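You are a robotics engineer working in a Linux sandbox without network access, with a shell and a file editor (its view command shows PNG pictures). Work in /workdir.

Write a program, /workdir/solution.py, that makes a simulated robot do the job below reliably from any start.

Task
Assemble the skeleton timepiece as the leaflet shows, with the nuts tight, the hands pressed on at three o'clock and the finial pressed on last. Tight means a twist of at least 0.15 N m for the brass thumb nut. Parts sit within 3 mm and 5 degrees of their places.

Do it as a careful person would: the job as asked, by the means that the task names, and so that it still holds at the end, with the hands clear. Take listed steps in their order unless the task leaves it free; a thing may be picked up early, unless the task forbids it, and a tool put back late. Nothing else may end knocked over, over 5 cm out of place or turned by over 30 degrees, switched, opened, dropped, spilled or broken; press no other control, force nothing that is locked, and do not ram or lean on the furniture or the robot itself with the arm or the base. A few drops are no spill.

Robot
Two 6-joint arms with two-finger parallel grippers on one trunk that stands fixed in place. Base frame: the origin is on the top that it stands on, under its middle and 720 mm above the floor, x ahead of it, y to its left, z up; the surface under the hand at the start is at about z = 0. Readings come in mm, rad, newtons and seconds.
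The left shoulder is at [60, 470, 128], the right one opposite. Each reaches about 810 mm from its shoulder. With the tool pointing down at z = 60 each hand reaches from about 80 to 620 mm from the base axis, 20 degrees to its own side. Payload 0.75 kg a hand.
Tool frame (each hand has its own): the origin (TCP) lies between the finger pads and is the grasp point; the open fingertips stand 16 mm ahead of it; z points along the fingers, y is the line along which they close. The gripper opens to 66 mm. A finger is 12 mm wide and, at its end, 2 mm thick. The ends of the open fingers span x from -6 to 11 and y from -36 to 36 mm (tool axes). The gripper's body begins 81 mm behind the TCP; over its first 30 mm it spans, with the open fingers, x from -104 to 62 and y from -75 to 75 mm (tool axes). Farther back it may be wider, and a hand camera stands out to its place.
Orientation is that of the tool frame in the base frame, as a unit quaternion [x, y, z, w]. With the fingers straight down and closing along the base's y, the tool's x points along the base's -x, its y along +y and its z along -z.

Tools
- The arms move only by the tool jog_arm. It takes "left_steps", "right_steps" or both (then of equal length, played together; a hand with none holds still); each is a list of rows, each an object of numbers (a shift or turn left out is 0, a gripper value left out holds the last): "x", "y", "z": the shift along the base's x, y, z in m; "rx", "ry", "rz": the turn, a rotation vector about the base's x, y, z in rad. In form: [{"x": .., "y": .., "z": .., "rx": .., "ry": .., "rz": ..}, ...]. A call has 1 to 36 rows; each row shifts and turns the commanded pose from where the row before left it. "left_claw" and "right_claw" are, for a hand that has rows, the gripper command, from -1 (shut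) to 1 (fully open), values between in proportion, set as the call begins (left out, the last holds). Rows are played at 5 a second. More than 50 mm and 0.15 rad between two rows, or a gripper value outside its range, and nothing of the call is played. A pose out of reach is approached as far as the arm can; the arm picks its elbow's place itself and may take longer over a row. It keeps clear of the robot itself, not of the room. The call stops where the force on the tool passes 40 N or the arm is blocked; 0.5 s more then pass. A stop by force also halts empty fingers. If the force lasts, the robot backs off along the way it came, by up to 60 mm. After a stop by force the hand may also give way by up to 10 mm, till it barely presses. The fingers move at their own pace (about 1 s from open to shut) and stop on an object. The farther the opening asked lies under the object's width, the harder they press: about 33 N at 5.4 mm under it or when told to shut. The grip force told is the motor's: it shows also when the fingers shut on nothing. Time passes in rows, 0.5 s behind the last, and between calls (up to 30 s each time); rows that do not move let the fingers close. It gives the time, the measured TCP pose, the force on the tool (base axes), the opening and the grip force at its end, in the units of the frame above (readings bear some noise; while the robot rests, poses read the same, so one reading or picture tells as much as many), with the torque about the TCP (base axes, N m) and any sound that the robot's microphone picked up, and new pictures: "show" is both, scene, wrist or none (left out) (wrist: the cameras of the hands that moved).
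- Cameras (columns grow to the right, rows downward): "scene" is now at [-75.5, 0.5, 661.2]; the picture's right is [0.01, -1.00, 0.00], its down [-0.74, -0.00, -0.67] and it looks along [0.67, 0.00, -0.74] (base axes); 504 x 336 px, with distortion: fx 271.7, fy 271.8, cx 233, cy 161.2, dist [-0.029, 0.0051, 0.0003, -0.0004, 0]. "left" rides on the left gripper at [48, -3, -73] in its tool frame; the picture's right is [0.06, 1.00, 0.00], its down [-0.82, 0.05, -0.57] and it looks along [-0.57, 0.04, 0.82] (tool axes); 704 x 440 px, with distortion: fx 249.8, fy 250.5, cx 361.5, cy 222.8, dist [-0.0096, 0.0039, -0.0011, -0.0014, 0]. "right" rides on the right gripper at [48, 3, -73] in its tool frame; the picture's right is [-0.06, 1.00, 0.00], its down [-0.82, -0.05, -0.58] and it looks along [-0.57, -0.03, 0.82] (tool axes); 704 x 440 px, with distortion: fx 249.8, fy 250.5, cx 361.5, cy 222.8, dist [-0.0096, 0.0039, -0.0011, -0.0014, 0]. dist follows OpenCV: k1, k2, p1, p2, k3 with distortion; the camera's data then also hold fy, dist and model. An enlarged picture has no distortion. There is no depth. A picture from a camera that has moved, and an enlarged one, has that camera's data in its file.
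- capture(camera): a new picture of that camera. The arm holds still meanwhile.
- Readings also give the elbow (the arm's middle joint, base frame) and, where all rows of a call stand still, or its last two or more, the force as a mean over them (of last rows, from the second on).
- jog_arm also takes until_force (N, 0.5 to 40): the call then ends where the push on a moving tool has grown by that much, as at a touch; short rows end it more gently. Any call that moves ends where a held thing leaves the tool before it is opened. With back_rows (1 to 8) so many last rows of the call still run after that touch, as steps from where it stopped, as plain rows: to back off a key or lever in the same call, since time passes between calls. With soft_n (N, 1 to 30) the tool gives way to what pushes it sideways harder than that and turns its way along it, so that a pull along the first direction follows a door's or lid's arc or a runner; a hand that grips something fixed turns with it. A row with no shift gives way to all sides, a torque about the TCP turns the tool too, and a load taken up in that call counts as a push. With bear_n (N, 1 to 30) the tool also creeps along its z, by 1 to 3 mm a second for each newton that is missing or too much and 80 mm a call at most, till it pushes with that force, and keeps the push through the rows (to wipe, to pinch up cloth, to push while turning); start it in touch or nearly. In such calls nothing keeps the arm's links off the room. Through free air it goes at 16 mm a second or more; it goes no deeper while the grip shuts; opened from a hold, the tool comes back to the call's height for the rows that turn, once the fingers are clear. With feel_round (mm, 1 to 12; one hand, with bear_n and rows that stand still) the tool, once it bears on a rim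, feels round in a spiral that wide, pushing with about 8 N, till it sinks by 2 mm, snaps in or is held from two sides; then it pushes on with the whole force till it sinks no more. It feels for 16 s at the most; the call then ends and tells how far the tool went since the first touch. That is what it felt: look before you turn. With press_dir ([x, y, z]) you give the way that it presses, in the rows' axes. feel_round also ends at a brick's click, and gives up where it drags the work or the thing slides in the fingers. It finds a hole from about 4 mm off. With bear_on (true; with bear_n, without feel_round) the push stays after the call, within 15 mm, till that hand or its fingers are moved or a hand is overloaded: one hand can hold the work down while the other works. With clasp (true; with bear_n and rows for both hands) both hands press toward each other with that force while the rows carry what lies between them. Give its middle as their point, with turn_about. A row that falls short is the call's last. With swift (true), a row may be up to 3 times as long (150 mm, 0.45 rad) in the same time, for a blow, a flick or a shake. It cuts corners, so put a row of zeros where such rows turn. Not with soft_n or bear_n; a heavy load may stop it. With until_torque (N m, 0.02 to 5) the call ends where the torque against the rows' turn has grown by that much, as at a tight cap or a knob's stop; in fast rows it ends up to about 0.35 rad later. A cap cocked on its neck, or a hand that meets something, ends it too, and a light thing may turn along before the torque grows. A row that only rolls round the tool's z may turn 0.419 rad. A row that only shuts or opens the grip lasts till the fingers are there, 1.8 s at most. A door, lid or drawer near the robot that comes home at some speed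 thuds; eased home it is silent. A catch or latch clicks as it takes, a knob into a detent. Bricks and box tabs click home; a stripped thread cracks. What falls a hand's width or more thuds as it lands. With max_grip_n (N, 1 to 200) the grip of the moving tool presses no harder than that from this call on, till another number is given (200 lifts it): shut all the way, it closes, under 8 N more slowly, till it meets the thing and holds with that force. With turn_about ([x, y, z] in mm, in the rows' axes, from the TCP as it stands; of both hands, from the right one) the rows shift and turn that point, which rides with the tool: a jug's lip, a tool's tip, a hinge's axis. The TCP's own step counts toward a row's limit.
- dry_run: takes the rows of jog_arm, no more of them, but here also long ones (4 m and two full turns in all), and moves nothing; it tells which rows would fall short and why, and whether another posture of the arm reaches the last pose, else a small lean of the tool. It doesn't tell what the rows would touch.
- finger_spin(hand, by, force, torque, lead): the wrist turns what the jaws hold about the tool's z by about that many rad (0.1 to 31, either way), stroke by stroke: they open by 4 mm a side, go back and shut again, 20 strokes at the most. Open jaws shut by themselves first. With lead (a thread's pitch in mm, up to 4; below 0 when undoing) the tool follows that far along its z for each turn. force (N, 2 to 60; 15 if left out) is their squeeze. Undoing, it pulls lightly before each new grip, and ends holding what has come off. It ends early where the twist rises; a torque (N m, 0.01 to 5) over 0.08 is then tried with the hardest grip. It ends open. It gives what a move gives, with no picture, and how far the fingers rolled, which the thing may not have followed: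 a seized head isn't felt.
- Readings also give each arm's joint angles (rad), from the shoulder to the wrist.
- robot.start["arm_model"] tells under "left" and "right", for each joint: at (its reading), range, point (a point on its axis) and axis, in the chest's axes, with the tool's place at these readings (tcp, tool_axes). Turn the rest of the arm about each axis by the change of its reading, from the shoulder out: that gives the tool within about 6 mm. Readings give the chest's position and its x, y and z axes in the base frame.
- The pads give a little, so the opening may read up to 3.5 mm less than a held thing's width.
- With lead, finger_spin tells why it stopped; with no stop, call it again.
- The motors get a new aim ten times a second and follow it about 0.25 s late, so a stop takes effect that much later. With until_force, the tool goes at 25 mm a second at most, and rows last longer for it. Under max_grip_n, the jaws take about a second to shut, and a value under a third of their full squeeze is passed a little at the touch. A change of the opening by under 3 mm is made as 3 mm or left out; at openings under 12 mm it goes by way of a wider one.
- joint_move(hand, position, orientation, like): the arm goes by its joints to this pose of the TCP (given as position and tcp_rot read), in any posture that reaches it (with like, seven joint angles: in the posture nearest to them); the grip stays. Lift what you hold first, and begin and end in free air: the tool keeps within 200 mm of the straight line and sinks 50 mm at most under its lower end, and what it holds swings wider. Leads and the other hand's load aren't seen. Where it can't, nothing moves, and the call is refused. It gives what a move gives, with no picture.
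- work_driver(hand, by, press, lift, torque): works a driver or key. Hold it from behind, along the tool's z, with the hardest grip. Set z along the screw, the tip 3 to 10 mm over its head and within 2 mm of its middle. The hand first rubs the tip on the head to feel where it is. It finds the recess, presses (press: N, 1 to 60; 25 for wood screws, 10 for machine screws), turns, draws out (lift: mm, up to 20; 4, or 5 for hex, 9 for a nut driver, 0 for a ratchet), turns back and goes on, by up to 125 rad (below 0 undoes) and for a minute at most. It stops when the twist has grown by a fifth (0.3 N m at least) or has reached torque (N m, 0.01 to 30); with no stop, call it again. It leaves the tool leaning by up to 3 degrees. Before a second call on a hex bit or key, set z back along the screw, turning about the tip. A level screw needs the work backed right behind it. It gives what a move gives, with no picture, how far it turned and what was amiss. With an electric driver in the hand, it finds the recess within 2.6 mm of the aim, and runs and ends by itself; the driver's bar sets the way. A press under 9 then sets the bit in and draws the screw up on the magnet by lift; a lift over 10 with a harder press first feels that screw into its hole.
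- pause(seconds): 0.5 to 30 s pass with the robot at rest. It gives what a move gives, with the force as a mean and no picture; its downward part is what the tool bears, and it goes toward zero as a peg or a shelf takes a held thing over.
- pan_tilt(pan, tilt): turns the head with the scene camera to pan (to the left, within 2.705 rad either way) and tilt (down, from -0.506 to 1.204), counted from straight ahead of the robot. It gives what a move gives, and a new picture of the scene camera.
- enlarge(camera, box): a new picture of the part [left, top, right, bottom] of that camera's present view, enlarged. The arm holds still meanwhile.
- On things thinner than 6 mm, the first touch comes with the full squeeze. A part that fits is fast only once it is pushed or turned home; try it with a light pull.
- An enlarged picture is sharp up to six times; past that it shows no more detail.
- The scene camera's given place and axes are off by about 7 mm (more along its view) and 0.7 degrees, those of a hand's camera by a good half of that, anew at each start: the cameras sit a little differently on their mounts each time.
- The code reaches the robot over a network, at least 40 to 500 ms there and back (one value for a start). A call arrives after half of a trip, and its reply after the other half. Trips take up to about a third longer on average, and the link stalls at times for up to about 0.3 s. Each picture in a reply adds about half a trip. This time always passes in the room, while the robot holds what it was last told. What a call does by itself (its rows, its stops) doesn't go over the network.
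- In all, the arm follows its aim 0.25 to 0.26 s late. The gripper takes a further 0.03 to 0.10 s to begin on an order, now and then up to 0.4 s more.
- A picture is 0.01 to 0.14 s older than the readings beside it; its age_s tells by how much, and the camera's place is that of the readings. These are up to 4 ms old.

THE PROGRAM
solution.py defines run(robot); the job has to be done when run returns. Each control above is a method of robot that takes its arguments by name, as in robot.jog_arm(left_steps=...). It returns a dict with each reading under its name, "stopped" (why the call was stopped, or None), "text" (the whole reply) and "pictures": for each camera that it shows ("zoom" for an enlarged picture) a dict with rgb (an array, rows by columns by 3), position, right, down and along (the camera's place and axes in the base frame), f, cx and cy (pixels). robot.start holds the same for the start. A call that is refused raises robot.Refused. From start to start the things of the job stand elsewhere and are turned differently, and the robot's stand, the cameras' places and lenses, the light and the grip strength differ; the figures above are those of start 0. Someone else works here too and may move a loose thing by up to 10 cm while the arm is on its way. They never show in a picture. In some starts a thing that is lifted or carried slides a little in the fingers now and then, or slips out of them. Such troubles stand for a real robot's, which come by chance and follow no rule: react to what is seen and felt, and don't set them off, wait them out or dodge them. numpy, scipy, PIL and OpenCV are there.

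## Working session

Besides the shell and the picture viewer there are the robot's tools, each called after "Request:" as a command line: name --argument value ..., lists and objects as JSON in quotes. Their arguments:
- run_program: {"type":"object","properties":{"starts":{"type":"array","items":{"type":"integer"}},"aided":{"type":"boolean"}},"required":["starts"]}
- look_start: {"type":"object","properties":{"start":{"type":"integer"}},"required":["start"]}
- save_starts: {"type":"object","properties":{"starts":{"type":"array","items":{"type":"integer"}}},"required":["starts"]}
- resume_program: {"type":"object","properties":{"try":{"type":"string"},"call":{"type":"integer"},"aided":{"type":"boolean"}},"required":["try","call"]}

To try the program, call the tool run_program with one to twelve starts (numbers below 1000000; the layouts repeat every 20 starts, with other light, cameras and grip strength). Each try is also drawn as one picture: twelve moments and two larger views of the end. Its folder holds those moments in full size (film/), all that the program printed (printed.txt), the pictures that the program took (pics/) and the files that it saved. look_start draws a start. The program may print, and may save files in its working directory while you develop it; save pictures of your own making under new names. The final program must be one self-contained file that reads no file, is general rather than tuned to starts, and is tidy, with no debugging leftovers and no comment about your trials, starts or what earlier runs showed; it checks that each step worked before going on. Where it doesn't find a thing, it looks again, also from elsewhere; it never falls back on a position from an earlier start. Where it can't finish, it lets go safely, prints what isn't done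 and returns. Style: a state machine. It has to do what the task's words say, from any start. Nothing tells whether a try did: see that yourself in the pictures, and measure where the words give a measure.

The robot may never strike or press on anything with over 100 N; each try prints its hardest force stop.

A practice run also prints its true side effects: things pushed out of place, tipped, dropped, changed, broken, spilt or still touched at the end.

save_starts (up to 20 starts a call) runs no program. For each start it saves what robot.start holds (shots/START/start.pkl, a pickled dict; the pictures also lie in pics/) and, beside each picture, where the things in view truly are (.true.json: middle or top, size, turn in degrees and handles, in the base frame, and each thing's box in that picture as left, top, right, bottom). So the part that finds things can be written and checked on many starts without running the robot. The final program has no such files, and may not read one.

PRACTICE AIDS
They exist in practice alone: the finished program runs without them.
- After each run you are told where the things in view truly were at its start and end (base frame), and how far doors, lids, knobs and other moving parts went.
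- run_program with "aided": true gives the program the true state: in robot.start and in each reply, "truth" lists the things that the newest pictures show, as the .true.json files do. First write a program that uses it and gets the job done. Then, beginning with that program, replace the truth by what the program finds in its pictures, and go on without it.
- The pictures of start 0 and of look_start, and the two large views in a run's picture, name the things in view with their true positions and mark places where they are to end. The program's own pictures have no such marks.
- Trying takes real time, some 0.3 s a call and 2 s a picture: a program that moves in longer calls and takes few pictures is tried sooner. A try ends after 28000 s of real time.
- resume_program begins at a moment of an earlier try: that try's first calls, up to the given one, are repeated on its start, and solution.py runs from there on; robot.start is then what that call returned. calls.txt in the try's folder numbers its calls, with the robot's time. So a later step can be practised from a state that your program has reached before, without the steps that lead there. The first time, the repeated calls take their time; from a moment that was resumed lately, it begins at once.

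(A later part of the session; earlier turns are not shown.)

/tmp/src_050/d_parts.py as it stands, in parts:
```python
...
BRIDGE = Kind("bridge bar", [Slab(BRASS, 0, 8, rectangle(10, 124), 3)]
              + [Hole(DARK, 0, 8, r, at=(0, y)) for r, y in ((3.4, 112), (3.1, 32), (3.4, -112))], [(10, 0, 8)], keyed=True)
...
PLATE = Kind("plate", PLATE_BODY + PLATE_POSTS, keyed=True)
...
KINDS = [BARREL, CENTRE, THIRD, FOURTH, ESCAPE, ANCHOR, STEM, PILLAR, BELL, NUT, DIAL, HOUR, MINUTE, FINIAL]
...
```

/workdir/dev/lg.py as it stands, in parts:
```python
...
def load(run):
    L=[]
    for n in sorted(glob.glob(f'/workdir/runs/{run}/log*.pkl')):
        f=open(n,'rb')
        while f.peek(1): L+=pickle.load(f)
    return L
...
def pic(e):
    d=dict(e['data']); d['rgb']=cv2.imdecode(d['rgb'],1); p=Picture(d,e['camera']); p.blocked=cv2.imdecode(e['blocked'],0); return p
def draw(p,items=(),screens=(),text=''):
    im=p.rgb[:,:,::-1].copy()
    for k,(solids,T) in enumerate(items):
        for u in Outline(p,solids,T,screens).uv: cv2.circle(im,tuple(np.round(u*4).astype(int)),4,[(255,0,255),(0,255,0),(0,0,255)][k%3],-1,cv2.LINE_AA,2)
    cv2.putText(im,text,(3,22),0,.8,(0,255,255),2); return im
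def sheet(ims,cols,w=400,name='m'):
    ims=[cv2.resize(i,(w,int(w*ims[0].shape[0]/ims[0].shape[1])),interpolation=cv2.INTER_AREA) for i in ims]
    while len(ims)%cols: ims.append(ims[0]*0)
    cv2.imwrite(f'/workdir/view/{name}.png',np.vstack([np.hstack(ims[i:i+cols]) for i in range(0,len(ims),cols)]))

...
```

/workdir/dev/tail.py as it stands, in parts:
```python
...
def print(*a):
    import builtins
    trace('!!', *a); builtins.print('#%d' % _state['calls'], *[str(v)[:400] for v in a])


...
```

Request:
run_program --starts '[162,165,168,169,171,175,179,190]'

```text
start 162: the program ran to its end; ended at 1631 s after 1245 calls; force stops 0; side effects: none; picture: runs/050_start162/film.png
truly, at the start (base frame, mm): mainspring barrel middle [520.0, 388.0, 32.0], turned -176.0 degrees; center wheel middle [386.0, 335.0, 32.0], turned -90.0 degrees; third wheel middle [492.0, 224.0, 32.0], turned 115.0 degrees; fourth wheel middle [411.0, 190.0, 32.0], turned -90.0 degrees; escape wheel middle [231.0, -35.0, 32.0], turned 26.0 degrees; pallet anchor middle [335.0, 205.0, 32.0], turned 50.0 degrees; brass pillar middle [298.0, 378.0, 33.0], turned 33.0 degrees; bridge bar middle [281.0, 0.0, 24.0], turned -90.0 degrees; clock face middle [382.0, -395.0, 15.0], turned -86.0 degrees; bell stem middle [511.0, -161.0, 35.0], turned -55.0 degrees; steel bell middle [481.0, -270.0, 20.0], turned -90.0 degrees; brass thumb nut middle [269.0, -177.0, 17.0], turned 93.0 degrees; brass thumb nut middle [321.0, -284.0, 17.0], turned 169.0 degrees; brass thumb nut middle [316.0, -330.0, 17.0], turned -90.0 degrees; short hour pointer middle [369.0, -195.0, 15.0], turned -143.0 degrees; long minute pointer middle [424.0, -329.0, 15.0], turned 73.0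 degrees
truly, at the end (base frame, mm): mainspring barrel middle [395.0, 74.0, 58.0], turned 122.0 degrees; center wheel middle [395.0, 38.0, 58.0], turned -124.0 degrees; third wheel middle [395.0, 3.0, 58.0], turned 67.0 degrees; fourth wheel middle [395.0, -27.0, 58.0], turned 135.0 degrees; escape wheel middle [395.0, -54.0, 58.0], turned -106.0 degrees; pallet anchor middle [395.0, -73.0, 58.0], turned -90.0 degrees; brass pillar middle [395.0, 118.0, 58.0], turned 144.0 degrees; brass pillar middle [395.0, -107.0, 58.0], turned 124.0 degrees; bridge bar middle [396.0, 4.0, 85.0], turned -90.0 degrees; clock face middle [395.0, 38.0, 91.0], turned -90.0 degrees; bell stem middle [454.0, -51.0, 61.0], turned -11.0 degrees; steel bell middle [455.0, -51.0, 78.0], turned -53.0 degrees; brass thumb nut middle [455.0, -51.0, 94.0], turned 91.0 degrees; brass thumb nut middle [395.0, -107.0, 95.0], turned -150.0 degrees; brass thumb nut middle [395.0, 117.0, 95.0], turned -90.0 degrees; short hour pointer middle [395.0, 32.0, 104.0], turned -90.0 degrees
#457 step 10, pick: it is not where it was
#852 step 14, screw: it is not where it was
#869 step 14, check: the part is not seen on its post
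#1245 calls 1245 robot time 1630.5 wall 5831 cpu 196

start 165: the program ran to its end; ended at 1807 s after 1306 calls; force stops 0; side effects: none; picture: runs/050_start165/film.png
truly, at the start (base frame, mm): mainspring barrel middle [472.0, 402.0, 29.0], turned 45.0 degrees; center wheel middle [370.0, 335.0, 32.0], turned 22.0 degrees; third wheel middle [476.0, 250.0, 32.0], turned -90.0 degrees; fourth wheel middle [411.0, 190.0, 32.0], turned -90.0 degrees; escape wheel middle [240.0, 120.0, 32.0], turned -7.0 degrees; pallet anchor middle [482.0, 174.0, 32.0], turned -171.0 degrees; brass pillar middle [302.0, 422.0, 8.0], turned -178.0 degrees; brass pillar middle [332.0, 272.0, 33.0], turned -4.0 degrees; bridge bar middle [281.0, 0.0, 24.0], turned -90.0 degrees; clock face middle [396.0, -330.0, 23.0], turned -90.0 degrees; bell stem middle [373.0, -176.0, 35.0], turned 16.0 degrees; steel bell middle [477.0, -311.0, 20.0], turned -134.0 degrees; brass thumb nut middle [254.0, -153.0, 17.0], turned -57.0 degrees; brass thumb nut middle [328.0, -297.0, 17.0], turned -161.0 degrees; brass thumb nut middle [334.0, -362.0, 17.0], turned 84.0 degrees; short hour pointer middle [337.0, -199.0, 15.0], turned -24.0 degrees
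truly, at the end (base frame, mm): mainspring barrel middle [396.0, 74.0, 58.0], turned -44.0 degrees; center wheel middle [395.0, 37.0, 58.0], turned -12.0 degrees; third wheel middle [396.0, 3.0, 58.0], turned -153.0 degrees; fourth wheel middle [396.0, -27.0, 58.0], turned 133.0 degrees; escape wheel middle [396.0, -53.0, 58.0], turned -14.0 degrees; brass pillar middle [395.0, -107.0, 58.0], turned 137.0 degrees; brass pillar middle [395.0, 118.0, 58.0], turned 99.0 degrees; bridge bar middle [396.0, 5.0, 85.0], turned -90.0 degrees; clock face middle [396.0, 37.0, 91.0], turned -90.0 degrees; bell stem middle [456.0, -50.0, 61.0], turned 24.0 degrees; steel bell middle [457.0, -50.0, 78.0], turned -111.0 degrees; brass thumb nut middle [396.0, -107.0, 95.0], turned -33.0 degrees; brass thumb nut middle [395.0, 117.0, 95.0], turned -174.0 degrees; brass thumb nut middle [456.0, -50.0, 94.0], turned 106.0 degrees; short hour pointer middle [396.0, 32.0, 104.0], turned -89.0 degrees; long minute pointer middle [405.0, 38.0, 114.0], turned -89.0 degrees
#1306 calls 1306 robot time 1806.5 wall 6587 cpu 204

start 168: the program ran to its end; ended at 1926 s after 1461 calls; force stops 0; side effects: none; picture: runs/050_start168/film.png
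truly, at the start (base frame, mm): mainspring barrel middle [487.0, 378.0, 32.0], turned 28.0 degrees; center wheel middle [370.0, 342.0, 32.0], turned 43.0 degrees; third wheel middle [476.0, 250.0, 32.0], turned -90.0 degrees; fourth wheel middle [411.0, 190.0, 32.0], turned -90.0 degrees; escape wheel middle [343.0, 244.0, 32.0], turned 119.0 degrees; pallet anchor middle [341.0, 171.0, 32.0], turned -98.0 degrees; bridge bar middle [281.0, 0.0, 24.0], turned -90.0 degrees; clock face middle [421.0, -248.0, 18.0], turned -1.0 degrees; bell stem middle [479.0, -211.0, 35.0], turned 0.0 degrees; brass thumb nut middle [310.0, -155.0, 17.0], turned 176.0 degrees; brass thumb nut middle [332.0, -271.0, 17.0], turned 56.0 degrees; brass thumb nut middle [316.0, -330.0, 17.0], turned -90.0 degrees; short hour pointer middle [342.0, -192.0, 15.0], turned 45.0 degrees; timepiece back plate middle [418.0, 0.0, 68.0], turned -90.0 degrees; clock job board middle [366.0, 0.0, 12.0], turned -90.0 degrees; orange t-shirt middle [653.0, 110.0, 39.0], its own corners (two of the hem, then the upper outer ends) [[572.0, 115.0, 6.0], [648.0, 133.0, 5.0], [669.0, 12.0, 5.0], [592.0, 183.0, 7.0]], the middle of its top edge [743.0, 57.0, 5.0], 17% lying open
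truly, at the end (base frame, mm): mainspring barrel middle [396.0, 74.0, 58.0], turned -41.0 degrees; center wheel middle [396.0, 37.0, 58.0], turned 23.0 degrees; third wheel middle [396.0, 3.0, 58.0], turned -158.0 degrees; fourth wheel middle [396.0, -28.0, 58.0], turned 0.0 degrees; brass pillar middle [396.0, 116.0, 58.0], turned -32.0 degrees; bridge bar middle [396.0, 6.0, 85.0], turned -90.0 degrees; clock face middle [397.0, 37.0, 91.0], turned -90.0 degrees; bell stem middle [456.0, -51.0, 61.0], turned 16.0 degrees; steel bell middle [456.0, -50.0, 78.0], turned 141.0 degrees; brass thumb nut middle [396.0, -107.0, 95.0], turned -141.0 degrees; brass thumb nut middle [396.0, 117.0, 95.0], turned 64.0 degrees; brass thumb nut middle [456.0, -51.0, 94.0], turned 139.0 degrees; short hour pointer middle [396.0, 32.0, 104.0], turned -90.0 degrees; long minute pointer middle [406.0, 37.0, 114.0], turned -89.0 degrees; brass finial middle [396.0, 37.0, 126.0], turned -129.0 degrees; timepiece leaflet middle [640.0, -285.0, 133.0], turned -90.0 degrees
#284 step 4, align: stopped in row 5 (left hand): the held thing left the tool; the commanded pose is now the measured one
#818 step 13, pick: stopped in row 6 (right hand): the held thing left the tool; the commanded pose is now the measured one
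#827 step 13, pick: it is not where it was
#1461 calls 1461 robot time 1926.2 wall 6328 cpu 294

start 169: the program ran to its end; ended at 1696 s after 1317 calls; force stops 0; side effects: none; picture: runs/050_start169/film.png
truly, at the start (base frame, mm): mainspring barrel middle [459.0, 387.0, 32.0], turned 35.0 degrees; center wheel middle [370.0, 318.0, 32.0], turned 5.0 degrees; third wheel middle [452.0, 260.0, 32.0], turned -48.0 degrees; fourth wheel middle [411.0, 190.0, 32.0], turned -90.0 degrees; pallet anchor middle [356.0, 216.0, 32.0], turned -107.0 degrees; brass pillar middle [319.0, 378.0, 33.0], turned -122.0 degrees; brass pillar middle [320.0, 123.0, 33.0], turned -9.0 degrees; bridge bar middle [281.0, 0.0, 24.0], turned -90.0 degrees; clock face middle [375.0, -313.0, 20.0], turned -1.0 degrees; bell stem middle [439.0, -193.0, 35.0], turned 145.0 degrees; steel bell middle [439.0, -402.0, 17.0], turned 9.0 degrees; brass thumb nut middle [326.0, -190.0, 17.0], turned -90.0 degrees; brass thumb nut middle [326.0, -260.0, 17.0], turned -90.0 degrees; brass thumb nut middle [316.0, -330.0, 17.0], turned -90.0 degrees; short hour pointer middle [336.0, -157.0, 15.0], turned -172.0 degrees; long minute pointer middle [401.0, -236.0, 15.0], turned -131.0 degrees
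truly, at the end (base frame, mm): mainspring barrel middle [395.0, 75.0, 58.0], turned -33.0 degrees; center wheel middle [396.0, 37.0, 58.0], turned -23.0 degrees; third wheel middle [396.0, 4.0, 58.0], turned -112.0 degrees; fourth wheel middle [395.0, -26.0, 58.0], turned 118.0 degrees; pallet anchor middle [395.0, -73.0, 58.0], turned -89.0 degrees; brass pillar middle [396.0, 118.0, 58.0], turned -23.0 degrees; brass pillar middle [396.0, -107.0, 58.0], turned 25.0 degrees; bridge bar middle [395.0, 7.0, 85.0], turned -90.0 degrees; clock face middle [396.0, 39.0, 91.0], turned -90.0 degrees; bell stem middle [456.0, -50.0, 61.0], turned 157.0 degrees; steel bell middle [456.0, -51.0, 78.0], turned 152.0 degrees; brass thumb nut middle [456.0, -50.0, 94.0], turned -109.0 degrees; brass thumb nut middle [396.0, 118.0, 95.0], turned -109.0 degrees; short hour pointer middle [396.0, 32.0, 104.0], turned -89.0 degrees; long minute pointer middle [406.0, 38.0, 114.0], turned -91.0 degrees; brass finial middle [396.0, 38.0, 126.0], turned -32.0 degrees
#302 step 5, insert: the part has slid too far in the fingers
#1317 calls 1317 robot time 1695.7 wall 6289 cpu 182

start 171: the program ran to its end; ended at 2139 s after 1617 calls; force stops 0; side effects: none; picture: runs/050_start171/film.png
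truly, at the start (base frame, mm): mainspring barrel middle [393.0, 257.0, 33.0], turned -133.0 degrees; center wheel middle [362.0, 350.0, 22.0], turned -142.0 degrees; third wheel middle [511.0, 325.0, 32.0], turned -1.0 degrees; fourth wheel middle [489.0, 131.0, 32.0], turned -47.0 degrees; pallet anchor middle [360.0, 157.0, 32.0], turned 69.0 degrees; brass pillar middle [248.0, 365.0, 8.0], turned -172.0 degrees; brass pillar middle [247.0, 124.0, 33.0], turned -106.0 degrees; bridge bar middle [281.0, -50.0, 24.0], turned -90.0 degrees; clock face middle [388.0, -278.0, 17.0], turned -105.0 degrees; bell stem middle [519.0, -261.0, 35.0], turned 37.0 degrees; steel bell middle [481.0, -320.0, 20.0], turned -90.0 degrees; brass thumb nut middle [309.0, -225.0, 17.0], turned -8.0 degrees; brass thumb nut middle [328.0, -333.0, 17.0], turned 3.0 degrees; brass thumb nut middle [316.0, -380.0, 17.0], turned -90.0 degrees; short hour pointer middle [461.0, -229.0, 15.0], turned -39.0 degrees; timepiece back plate middle [418.0, -50.0, 68.0], turned -90.0 degrees
truly, at the end (base frame, mm): mainspring barrel middle [397.0, 25.0, 58.0], turned -167.0 degrees; center wheel middle [396.0, -13.0, 58.0], turned 105.0 degrees; third wheel middle [396.0, -46.0, 58.0], turned 89.0 degrees; fourth wheel middle [396.0, -76.0, 58.0], turned -59.0 degrees; escape wheel middle [396.0, -103.0, 58.0], turned -146.0 degrees; pallet anchor middle [397.0, -123.0, 58.0], turned -90.0 degrees; brass pillar middle [396.0, -157.0, 58.0], turned -159.0 degrees; brass pillar middle [396.0, 68.0, 58.0], turned 45.0 degrees; bridge bar middle [396.0, -45.0, 85.0], turned -90.0 degrees; clock face middle [388.0, -278.0, 17.0], turned -105.0 degrees; bell stem middle [457.0, -100.0, 61.0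], turned 158.0 degrees; steel bell middle [456.0, -101.0, 78.0], turned -32.0 degrees; brass thumb nut middle [396.0, 68.0, 95.0], turned 56.0 degrees; brass thumb nut middle [396.0, -156.0, 95.0], turned -37.0 degrees; short hour pointer middle [461.0, -230.0, 15.0], turned -39.0 degrees; long minute pointer middle [492.0, -376.0, 15.0], turned -176.0 degrees
#230 step 2, insert: the part has slid too far in the fingers
#922 step 14, screw: it is not where it was
#939 step 14, check: the part is not seen on its post
#1105 step 14, pick: the fingers did not close on the part
#1359 step 14, pick: it is not where it was
#1410 step 14, pick: it is not where it was
#1446 step 14, pick: it is not where it was
#1617 not done: brass thumb nut, clock face, hour hand, minute hand, finial
#1617 calls 1617 robot time 2138.6 wall 5725 cpu 323

start 175: the program ran to its end; ended at 2036 s after 1322 calls; force stops 0; side effects: none; picture: runs/050_start175/film.png
truly, at the start (base frame, mm): mainspring barrel middle [472.0, 426.0, 32.0], turned -34.0 degrees; center wheel middle [414.0, 274.0, 32.0], turned 1.0 degrees; third wheel middle [540.0, 342.0, 22.0], turned 113.0 degrees; fourth wheel middle [496.0, 233.0, 32.0], turned 55.0 degrees; escape wheel middle [190.0, 172.0, 22.0], turned -86.0 degrees; pallet anchor middle [333.0, 225.0, 32.0], turned -159.0 degrees; brass pillar middle [322.0, 384.0, 33.0], turned -95.0 degrees; brass pillar middle [233.0, 163.0, 33.0], turned 164.0 degrees; bridge bar middle [281.0, 50.0, 24.0], turned -90.0 degrees; clock face middle [421.0, -341.0, 13.0], turned 173.0 degrees; bell stem middle [330.0, -146.0, 35.0], turned 137.0 degrees; steel bell middle [481.0, -220.0, 20.0], turned -90.0 degrees; brass thumb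 nut middle [289.0, -136.0, 17.0], turned -7.0 degrees; brass thumb nut middle [326.0, -210.0, 17.0], turned -90.0 degrees; brass thumb nut middle [313.0, -348.0, 10.0], turned 44.0 degrees; short hour pointer middle [397.0, -114.0, 15.0], turned -176.0 degrees
truly, at the end (base frame, mm): mainspring barrel middle [396.0, 125.0, 58.0], turned -101.0 degrees; center wheel middle [396.0, 88.0, 58.0], turned -23.0 degrees; third wheel middle [397.0, 54.0, 58.0], turned -100.0 degrees; fourth wheel middle [396.0, 24.0, 58.0], turned 11.0 degrees; escape wheel middle [396.0, -3.0, 58.0], turned -77.0 degrees; pallet anchor middle [397.0, -23.0, 58.0], turned -90.0 degrees; brass pillar middle [396.0, 169.0, 58.0], turned 12.0 degrees; brass pillar middle [396.0, -55.0, 58.0], turned 168.0 degrees; bridge bar middle [397.0, 55.0, 85.0], turned -90.0 degrees; clock face middle [396.0, 89.0, 91.0], turned -90.0 degrees; bell stem middle [457.0, 0.0, 61.0], turned 146.0 degrees; steel bell middle [455.0, 0.0, 78.0], turned -80.0 degrees; brass thumb nut middle [396.0, -56.0, 95.0], turned 4.0 degrees; brass thumb nut middle [396.0, 168.0, 95.0], turned -120.0 degrees; brass thumb nut middle [456.0, 0.0, 94.0], turned 107.0 degrees; short hour pointer middle [396.0, 83.0, 104.0], turned -90.0 degrees
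#375 step 7, pick: stopped in row 6 (right hand): the held thing left the tool; the commanded pose is now the measured one
#551 step 11, pick: stopped in row 6 (left hand): the held thing left the tool; the commanded pose is now the measured one
#1158 step 17, pick: it is not where it was
#1322 calls 1322 robot time 2036.0 wall 6722 cpu 277

start 179: the program ran to its end; ended at 1937 s after 1316 calls; force stops 0; side effects: none; picture: runs/050_start179/film.png
truly, at the start (base frame, mm): mainspring barrel middle [519.0, 387.0, 32.0], turned -136.0 degrees; center wheel middle [386.0, 335.0, 32.0], turned -90.0 degrees; third wheel middle [448.0, 258.0, 32.0], turned 150.0 degrees; fourth wheel middle [411.0, 190.0, 32.0], turned -90.0 degrees; escape wheel middle [236.0, 143.0, 32.0], turned 153.0 degrees; pallet anchor middle [488.0, 168.0, 32.0], turned 7.0 degrees; brass pillar middle [322.0, 415.0, 8.0], turned -2.0 degrees; brass pillar middle [365.0, 276.0, 33.0], turned 149.0 degrees; bridge bar middle [281.0, 0.0, 24.0], turned -90.0 degrees; clock face middle [444.0, -405.0, 12.0], turned 35.0 degrees; bell stem middle [481.0, -163.0, 35.0], turned 105.0 degrees; steel bell middle [493.0, -250.0, 20.0], turned 43.0 degrees; brass thumb nut middle [326.0, -260.0, 17.0], turned -90.0 degrees; brass thumb nut middle [330.0, -377.0, 17.0], turned 13.0 degrees; short hour pointer middle [347.0, -200.0, 15.0], turned -149.0 degrees; long minute pointer middle [420.0, -224.0, 15.0], turned -6.0 degrees
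truly, at the end (base frame, mm): mainspring barrel middle [396.0, 75.0, 58.0], turned 158.0 degrees; center wheel middle [396.0, 39.0, 58.0], turned -124.0 degrees; third wheel middle [397.0, 4.0, 58.0], turned -112.0 degrees; fourth wheel middle [396.0, -26.0, 58.0], turned 134.0 degrees; escape wheel middle [396.0, -52.0, 58.0], turned -44.0 degrees; pallet anchor middle [396.0, -73.0, 58.0], turned -90.0 degrees; brass pillar middle [396.0, -106.0, 58.0], turned -132.0 degrees; brass pillar middle [396.0, 118.0, 58.0], turned -100.0 degrees; bridge bar middle [397.0, 5.0, 85.0], turned -90.0 degrees; clock face middle [396.0, 38.0, 91.0], turned -90.0 degrees; bell stem middle [456.0, -50.0, 61.0], turned 113.0 degrees; steel bell middle [457.0, -50.0, 78.0], turned 72.0 degrees; brass thumb nut middle [456.0, -50.0, 94.0], turned -105.0 degrees; brass thumb nut middle [396.0, -106.0, 95.0], turned 51.0 degrees; short hour pointer middle [396.0, 33.0, 104.0], turned -90.0 degrees; long minute pointer middle [406.0, 38.0, 114.0], turned -90.0 degrees
#275 step 5, pick: it is not where it was
#299 step 5, pick: the part has slid too far in the fingers
#545 step 10, insert: the part is not seen in the fingers
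#1316 calls 1316 robot time 1936.6 wall 6671 cpu 195

start 190: the program ran to its end; ended at 1827 s after 1347 calls; force stops 0; side effects: none; picture: runs/050_start190/film.png
truly, at the start (base frame, mm): mainspring barrel middle [476.0, 335.0, 32.0], turned -90.0 degrees; center wheel middle [387.0, 374.0, 32.0], turned 152.0 degrees; third wheel middle [476.0, 250.0, 32.0], turned -90.0 degrees; fourth wheel middle [411.0, 190.0, 32.0], turned -90.0 degrees; escape wheel middle [261.0, 161.0, 32.0], turned -134.0 degrees; pallet anchor middle [358.0, 196.0, 32.0], turned 101.0 degrees; brass pillar middle [255.0, 381.0, 33.0], turned 57.0 degrees; bridge bar middle [281.0, 0.0, 24.0], turned -90.0 degrees; clock face middle [389.0, -251.0, 18.0], turned -36.0 degrees; bell stem middle [501.0, -214.0, 35.0], turned 59.0 degrees; steel bell middle [393.0, -386.0, 20.0], turned -82.0 degrees; brass thumb nut middle [241.0, -157.0, 17.0], turned 127.0 degrees; brass thumb nut middle [326.0, -260.0, 17.0], turned -90.0 degrees; brass thumb nut middle [334.0, -418.0, 7.0], turned -111.0 degrees; short hour pointer middle [416.0, -179.0, 15.0], turned 160.0 degrees; brass finial middle [497.0, -319.0, 17.0], turned -27.0 degrees
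truly, at the end (base frame, mm): mainspring barrel middle [396.0, 75.0, 58.0], turned -149.0 degrees; center wheel middle [395.0, 38.0, 58.0], turned 112.0 degrees; third wheel middle [395.0, 5.0, 58.0], turned -158.0 degrees; fourth wheel middle [394.0, -26.0, 58.0], turned 134.0 degrees; escape wheel middle [395.0, -53.0, 58.0], turned -127.0 degrees; pallet anchor middle [394.0, -72.0, 58.0], turned -91.0 degrees; brass pillar middle [396.0, 119.0, 58.0], turned 157.0 degrees; brass pillar middle [394.0, -106.0, 58.0], turned -159.0 degrees; bridge bar middle [394.0, 6.0, 85.0], turned -91.0 degrees; clock face middle [395.0, 38.0, 91.0], turned -91.0 degrees; bell stem middle [454.0, -50.0, 61.0], turned 112.0 degrees; steel bell middle [455.0, -49.0, 78.0], turned -139.0 degrees; brass thumb nut middle [394.0, -105.0, 95.0], turned 141.0 degrees; brass thumb nut middle [396.0, 119.0, 95.0], turned -93.0 degrees; brass thumb nut middle [454.0, -50.0, 94.0], turned -67.0 degrees; short hour pointer middle [395.0, 33.0, 104.0], turned -91.0 degrees
#478 step 10, pick: the fingers were stopped on their way down
#1215 step 17, press: the part has gone down beside its post
#1347 not done: the hour hand is fast, but sits badly
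#1347 calls 1347 robot time 1826.6 wall 6518 cpu 262
```

```bash
cd /workdir; grep -h "tease mode" runs/050_start*/trace.txt | tr '\n' ' '; echo; for s in 162 171; do echo == $s; awk '/TEASE/{f=1} f' runs/050_start$s/trace.txt | grep -v "aim lost\|reach\| stroke \|wring" | cut -c1-150 | head -$((s==162?22:62)); done
```

```text
#0 tease mode 1 #0 tease mode 0 #0 tease mode 0 #0 tease mode 0 #0 tease mode 1 #0 tease mode 0 #0 tease mode 0 #0 tease mode 0 
== 162
#839 TEASE [5.4 12.9 0. ]
#841 offset [5.9 12.9 7.8] tilt [-1.4 -0.2 1.1] [-13.5 -11.7 -3.6]
#843 offset [6.2 11.7 0.5] tilt [-0.6 0. 0.9] [-7.5 -6.4 -0.5]
#845 offset [6.1 12.1 -11.4] tilt [-0.2 -0.9 1. ] [-10.9 -9.7 0.3]
#849 strokes right 30.00 13
#852 find 0.46 [468.3 -55.4 87. ] [1.8 -11.4 -2. ] 0.29
#852 !! step 14, screw: it is not where it was
#859 sight_plate 0.80 [-0. 0.3 0.2]
#863 sight_plate 0.76 [0.5 -0.2 0.5]
#866 plate 0.70 25 [-1. -0. -0.1] [0. 0.1 0.6]
#866 check 0.13 [0.7 -1.4 2.3] [0.1 -0. -0. ] []
#869 check 0.15 [0.1 1.5 11.4] [0. 0. -0.] []
#869 !! step 14, check: the part is not seen on its post
#876 sight_plate 0.78 [-0.8 -0.1 1. ]
#880 sight_plate 0.76 [0.6 -0.1 0.3]
#882 perched 0.31 [-10.2 7.2 3.1] 2.81
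#887 == brass thumb nut left final cost 80.26 pitch 30 h 12.00 from [525.4 10.4 16.5] 0 to [466.7 -44.1 89. ] 0
#890 find 0.96 [524.9 10.1 9. ] [-0.5 -0.3 -1. ] 0.23
#892 find 0.97 [524.2 9.8 8.4] [-0.7 -0.3 -0.6] 0.17
#903 shut 20.60 23.00 [1. -0.7 -0.9] [-3.7 2.5 2.6]
#905 held 0.95 pad [-1. 0.2 -0.3] turn [0.2 -0.5 -0.1] opening 20.60
#909 held 1.13 pad [-0.4 -0.2 0.9] turn [0.2 0.6 -0.1] opening 20.60
== 171
#909 TEASE [-10. -9.8 0. ]
#911 offset [-10. -8.8 5.6] tilt [0.3 -0.5 0.4] [12.5 12.5 1.9]
#913 offset [-11.6 -11.7 5.8] tilt [-0.5 -0.5 0.1] [-4.7 -5.2 -2.9]
#915 offset [-11.9 -11.7 -10.4] tilt [-2.4 -0.9 0. ] [-7.2 -7. 2.1]
#919 strokes right 0.00 27
#922 find 0.36 [452.9 -106. 81.5] [1.8 -4.2 -7.5] 0.08
#922 !! step 14, screw: it is not where it was
#929 sight_plate 0.75 [1.2 -0.3 0.3]
#933 sight_plate 0.77 [-0.7 0.3 -1.2]
#936 plate 0.77 25 [-1.5 0. -0.1] [-0. 0.1 -0.2]
#936 check 0.13 [0.9 -1.9 15.7] [-0. 0.1 0. ] []
#939 check 0.15 [-1.5 0.6 5. ] [0. 0. -0.] []
#939 !! step 14, check: the part is not seen on its post
#946 sight_plate 0.78 [1.2 -0.1 0.4]
#950 sight_plate 0.78 [-1.3 0.2 -1.3]
#952 perched 0.40 [-17.4 -10. -4.1] 13.09
#978 hunch brass thumb nut [280. -110.4 21.5] 89.05 0.76 0.10 []
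#988 hunch brass thumb nut [279.8 -110.5 21.5] 88.88 0.68 0.00 []
#1012 perched 0.42 [-20.5 -7.3 2.2] 22.96
#1036 hunch brass thumb nut [416.4 -131.6 42.5] 179.96 0.50 0.49 []
#1042 hunch brass thumb nut [280.1 -117.3 21.7] 71.39 0.68 0.56 []
#1046 hunch brass thumb nut [281.5 -117.1 21.7] 72.15 0.68 0.58 []
#1057 hunch brass thumb nut [282.4 -115.7 21.7] 71.30 0.72 0.59 []
#1092 == brass thumb nut right relay cost 44.81 pitch 60 h 10.09 from [282.4 -115.7 21.7] 71 to [260. -60. 10.] 0
#1096 find 0.95 [284.5 -120.7 16.1] [2.1 1.2 -3.5] 79.33
#1098 find 0.93 [284. -121. 16.6] [-0.4 -0.3 0.6] 82.54
#1105 shut 0.00 23.00 [3.8 -10. -6.6] [5.1 2. 10.7]
#1105 !! step 14, pick: the fingers did not close on the part
#1110 perched 0.33 [-20.3 -10.3 -0.2] 19.33
#1134 hunch brass thumb nut [280. -109.1 21.6] 69.03 0.73 0.00 []
#1140 hunch brass thumb nut [266.6 -109.6 21.6] 69.18 0.76 0.00 []
#1142 hunch brass thumb nut [284.9 -109.3 21.7] 71.42 0.77 0.00 []
#1192 perched 0.36 [-13. -8.7 -10.2] 23.15
#1216 hunch brass thumb nut [281.1 -110.8 21.5] 88.98 0.72 0.00 []
#1226 hunch brass thumb nut [279.1 -110.6 21.6] 88.07 0.71 0.00 []
#1293 hunch brass thumb nut [277.9 -109.4 21.8] 78.43 0.77 0.00 []
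#1303 hunch brass thumb nut [279.9 -111.7 21.8] 77.41 0.76 0.00 []
#1303 missing ['brass thumb nut'] 17
#1305 perched 0.39 [-14.1 -10.2 -7.7] 15.50
#1341 hunch brass thumb nut [279.4 -115.1 21.6] 69.27 0.70 0.54 []
#1345 hunch brass thumb nut [282.6 -116. 21.7] 71.66 0.73 0.55 []
#1355 hunch brass thumb nut [265.5 -116.9 21.7] 71.42 0.72 0.62 []
#1355 == brass thumb nut left relay cost 19.32 pitch -40 h 10.59 from [265.5 -116.9 21.7] 71 to [290. -60. 10.] 0
#1359 find 0.27 [267.8 -111.6 20.4] [2.3 11.5 0.8] 67.66
#1359 !! step 14, pick: it is not where it was
#1365 perched 0.38 [-14.9 -9. -6. ] 16.34
#1393 hunch brass thumb nut [279.3 -117.7 21.6] 69.33 0.71 0.59 []
#1397 hunch brass thumb nut [282.8 -115.6 21.7] 70.81 0.70 0.58 []
#1407 hunch brass thumb nut [266.9 -116.8 21.6] 69.06 0.64 0.69 []
#1407 == brass thumb nut right relay cost 19.18 pitch 50 h 12.00 from [266.9 -116.8 21.6] 69 to [290. -60. 10.] 0
#1410 find 0.29 [281.8 -121.3 20.1] [15. 1.6 0.8] 82.86
#1410 !! step 14, pick: it is not where it was
#1415 perched 0.39 [-17.3 -10.4 -7.7] 11.98
#1443 hunch brass thumb nut [280.4 -117.3 21.7] 71.73 0.77 0.56 []
#1443 == brass thumb nut right final cost 16.53 pitch -30 h 7.33 from [280.4 -117.3 21.7] 72 to [451.3 -101.8 89. ] 0
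#1446 find 0.22 [269.7 -111.8 20. ] [-10.7 11.6 0.3] 72.14
#1446 !! step 14, pick: it is not where it was
#1451 perched 0.31 [-6. 12.1 -7.2] 15.83
#1479 hunch brass thumb nut [280.2 -117.2 21.7] 72.03 0.75 0.48 []
#1483 hunch brass thumb nut [267.3 -117. 21.7] 69.98 0.69 0.55 []
#1493 hunch brass thumb nut [282.3 -116.3 21.7] 71.68 0.68 0.58 []
#1531 perched 0.32 [-8.5 -5.3 -7.1] 18.94
```

```bash
cd /workdir; awk '/== hour/{f=1} f' runs/050_start190/trace.txt | grep -v "reach" | cut -c1-150 | head -75
```

```text
#1081 == hour hand right relay cost 4.83 pitch 10 h 9.00 from [421.8 -177.1 15. ] 0 to [290. 20. 10.] 0
#1084 find 0.87 [422.8 -177.6 10.4] [1. -0.6 0.4] 0.25
#1086 find 0.82 [422.8 -178.2 10.7] [0. -0.6 0.3] 0.28
#1092 shut 10.70 12.40 [-0.2 0.7 1.2] [7.1 4.4 -0.2]
#1094 held 0.84 pad [-1.1 0.1 -0.6] turn [-0.2 0. 0. ] opening 10.70
#1103 == hour hand left final cost 7.57 pitch 0 h 9.00 from [290. 20. 15.] 0 to [396.4 41.4 99. ] 0
#1107 find 0.80 [289.2 18.5 8.6] [-0.8 -1.5 -1.4] 0.19
#1109 find 0.72 [289.2 18.4 9.5] [0. -0.1 0.9] 0.22
#1113 shut 10.70 12.40 [0.5 0.9 0.3] [0. 1.9 1.6]
#1115 held 0.70 pad [-1.7 0.1 -1.7] turn [0.5 -0.4 -0.6] opening 10.70
#1118 plate 0.81 238 [-0.1 -1.8 -0.1] [0. 0.1 -0.3]
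#1118 offset [1.1 0.7 19.7] tilt [0. 0.4 0.7] [12.4 -14.7 3.8]
#1120 offset [0.2 0.5 7.2] tilt [-0.1 -0.6 -0.2] [11.2 -15.1 3.2]
#1122 offset [1.1 -0.6 4.1] tilt [0. -1. 0.1] [5. -4.8 2.7]
#1124 offset [-1.4 1.4 2.7] tilt [-0.9 -0.6 -0.4] [-9. 12.5 -4.1]
#1126 offset [0.1 0. 2.8] tilt [-0.3 -0.9 -0.1] [1.9 -1.6 -1.3]
#1128 offset [0.3 -0.2 -1.5] tilt [-0.5 -0.4 0.1] [-8.2 10.9 2.2]
#1128 stir
#1130 held 0.74 pad [-0.1 -0. 0. ] turn [0.1 -3.4 -0.3] opening 10.70
#1130 offset [0.6 -2.2 -2.1] tilt [1.2 2.7 0.2] [5.5 -7.5 11.8]
#1130 blocked; bias [0.2 0.8 -1.5]
#1132 offset [-1.7 -0.7 10.9] tilt [1.4 2.7 0. ] [-2.8 1.2 -4.2]
#1134 offset [3.2 0.9 14.7] tilt [-0.3 0.5 0.6] [10.6 -14.1 3.5]
#1136 offset [1.5 2.2 5.1] tilt [-1.4 1.2 -0.1] [-10.5 12.6 -4.6]
#1138 offset [2.1 -0.2 12.1] tilt [-0.7 0.2 0. ] [12.2 -14.1 3.9]
#1140 offset [1.9 0.1 4.3] tilt [-1.1 0.8 -0. ] [-5.5 6.4 -0.4]
#1142 offset [0.4 0.2 8.9] tilt [-1.2 0.4 -0.6] [12.1 -13.9 3. ]
#1144 offset [-0.1 1.4 -12.1] tilt [-2.4 3. -0.3] [-9.2 12.4 -2.7]
#1146 offset [0.2 0.7 -20.5] tilt [-0.6 0. -0.3] [9.6 -12.5 3.2]
#1147 check 0.81 [-1.3 0.4 5.2] [-0.3 0.1 -0.3] []
#1149 offset [0.4 0.7 -26.9] tilt [-0.2 0.4 -0.1] [0.8 0.2 5.2]
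#1150 check 0.85 [-1. 0.5 -0.5] [0. -0.2 -0.7] []
#1151 sound ['heard: snap'] {'heard': 'snap'}
#1151 push 0 sunk 1.06 load 8.85 [5.7 -5.5 11.2] []
#1155 check 0.78 [-2. 0.4 -2.8] [0. -0. 25.5] []
#1158 plate 0.60 127 [-2.8 3. 1.6] [0.6 -0.2 -0.4]
#1158 check 0.58 [0.5 -0.5 0.6] [-0.3 -0.8 -0. ] []
#1159 == minute hand right relay cost 3.45 pitch 0 h 6.33 from [458. -377.4 15. ] 0 to [250. 0. 10.] 0
#1163 find 0.85 [459. -377.8 8.9] [1. -0.5 -1.1] 0.29
#1165 find 0.80 [458.8 -378.2 10.8] [-0.2 -0.4 1.9] 0.35
#1171 shut 10.70 12.40 [-0.8 0. -1.3] [1.7 0.9 0.4]
#1173 held 0.78 pad [-1.1 -0. -0.4] turn [-0.3 -0.2 0. ] opening 10.70
#1182 == minute hand left final cost 6.70 pitch 0 h 6.33 from [250. 0. 15.] 0 to [396.4 41.4 109. ] 0
#1186 find 0.78 [249.9 -0.3 8.5] [-0.1 -0.3 -1.5] 0.33
#1188 find 0.75 [249.9 -0.2 9.8] [-0. 0.1 1.2] 0.55
#1192 shut 10.70 12.40 [0.2 -0.4 1. ] [-2.6 6.1 2.3]
#1194 held 0.75 pad [-2. 0.1 -1. ] turn [-0.1 -0.3 0.2] opening 10.70
#1197 held 0.70 pad [-0.3 -0.4 0.5] turn [0.6 -0.2 -0.4] opening 10.70
#1197 plate 0.94 411 [0.7 -0.8 0.7] [-0.2 -0.2 -0.4]
#1197 offset [-0.6 0.5 18.5] tilt [0.8 0.1 0.7] [11.5 -15.6 3.8]
#1199 held 0.67 pad [-0.2 0.3 0.5] turn [0.4 -0.1 -0.3] opening 10.70
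#1199 plate 0.98 220 [0. -0.9 0.1] [0.1 -0.2 -0.4]
#1199 offset [-0.9 -1.2 6.8] tilt [0. 0.2 0.7] [11.2 -15.7 3.7]
#1201 held 0.67 pad [-0.1 -0. 0.2] turn [0.1 -0. 0.6] opening 10.70
#1201 offset [-0.8 1.2 6.5] tilt [0.6 0.1 -0.7] [-5.1 6.8 -4.5]
#1203 held 0.69 pad [-0.3 0. 0.5] turn [0.2 -0.8 0.3] opening 10.70
#1203 offset [0.8 -0.2 6.4] tilt [0.6 0.2 -0.7] [4.4 -5.4 1.7]
#1205 held 0.68 pad [-0.2 0. 0.3] turn [0.1 -0.4 0.2] opening 10.70
#1205 offset [-0.8 1.2 6.9] tilt [1.2 0.8 -0.6] [1.4 -2.3 -3.3]
#1207 offset [-0.2 -0.2 12.6] tilt [1. 0.4 -0.2] [6.6 -9.4 0.5]
#1209 offset [-0.2 -0.4 8.3] tilt [1.8 0.7 -0.2] [1. -1.8 3. ]
#1211 held 0.67 pad [-0.3 0. 0.4] turn [0.3 -0.2 -0.1] opening 10.70
#1211 offset [-0.7 -0.2 -3.2] tilt [3.5 1.8 -0.1] [-9.4 12.2 4.8]
#1211 stir
#1213 held 0.67 pad [0.1 -0. -0.4] turn [0.1 -1.1 0.4] opening 10.70
#1213 offset [1.8 -4.8 -12.2] tilt [4. 2.7 -0.6] [10.8 -14.6 6. ]
#1215 offset [2.8 -5.3 -13. ] tilt [-0.6 -0.7 -0.1] [13.3 -19.4 1.9]
#1215 !! step 17, press: the part has gone down beside its post
#1217 held 0.64 pad [1.4 -0. 0.2] turn [-0.4 1.4 -0.4] opening 10.70
#1220 held 0.73 pad [0.9 -0.1 -1.5] turn [-0.9 1.3 -0. ] opening 10.70
#1229 sight_plate 0.77 [-0.7 0. 0.2]
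#1233 sight_plate 0.79 [-0.5 0.4 -0.2]
#1233 == minute hand left final cost 9.03 pitch 0 h 6.33 from [249.9 -0.2 14.8] 1 to [395.5 41.9 109. ] 0
#1237 find 0.80 [250.5 1.8 8.8] [0.6 2. -1. ] 0.58
#1239 find 0.78 [250.3 2.1 9.9] [-0.2 0.3 1.2] 0.83
```

```bash
cd /workdir/dev; python - <<'EOF'
from lg import *
L=load('050_start171')
print([(e['call'],e['tag']) for e in L if 950<=e['call']<=1060])
sel=[e for e in L if e['tag']=='sweep_plate'][:6]+[e for e in L if e['call'] in (1034,1036,1040,1042,1096)]+[e for e in load('050_start190') if e['call']==1155]
ims=[]
B={k.name:k for k in KINDS+[BRIDGE,PLATE]}
for e in sel:
    ims.append(draw(pic(e),[(B[n].solids,T) for n,T in e.get('marks',[]) if n!='plate'],text='%d %s'%(e['call'],e['tag'])))
sheet(ims,3,640)
EOF
```

```text
[(950, 'sight_plate'), (952, 'find_perched'), (954, 'sweep'), (956, 'sweep'), (959, 'sweep_plate'), (961, 'close_look'), (964, 'close_look'), (966, 'sweep_plate'), (968, 'close_look'), (970, 'sweep'), (973, 'close_look'), (976, 'close_look'), (978, 'close_look'), (981, 'sweep'), (984, 'sweep'), (986, 'close_look'), (988, 'close_look'), (991, 'sweep'), (994, 'sweep'), (996, 'sweep'), (999, 'sweep'), (1002, 'sweep'), (1005, 'sweep'), (1007, 'sweep'), (1009, 'sweep'), (1012, 'find_perched'), (1014, 'sweep'), (1016, 'close_look'), (1019, 'close_look'), (1022, 'sweep'), (1025, 'sweep_plate'), (1027, 'close_look'), (1029, 'close_look'), (1032, 'sweep_plate'), (1034, 'close_look'), (1036, 'close_look'), (1038, 'sweep'), (1040, 'close_look'), (1042, 'close_look'), (1044, 'close_look'), (1046, 'close_look'), (1049, 'sweep'), (1053, 'sweep'), (1055, 'close_look'), (1057, 'close_look'), (1060, 'sweep')]
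```

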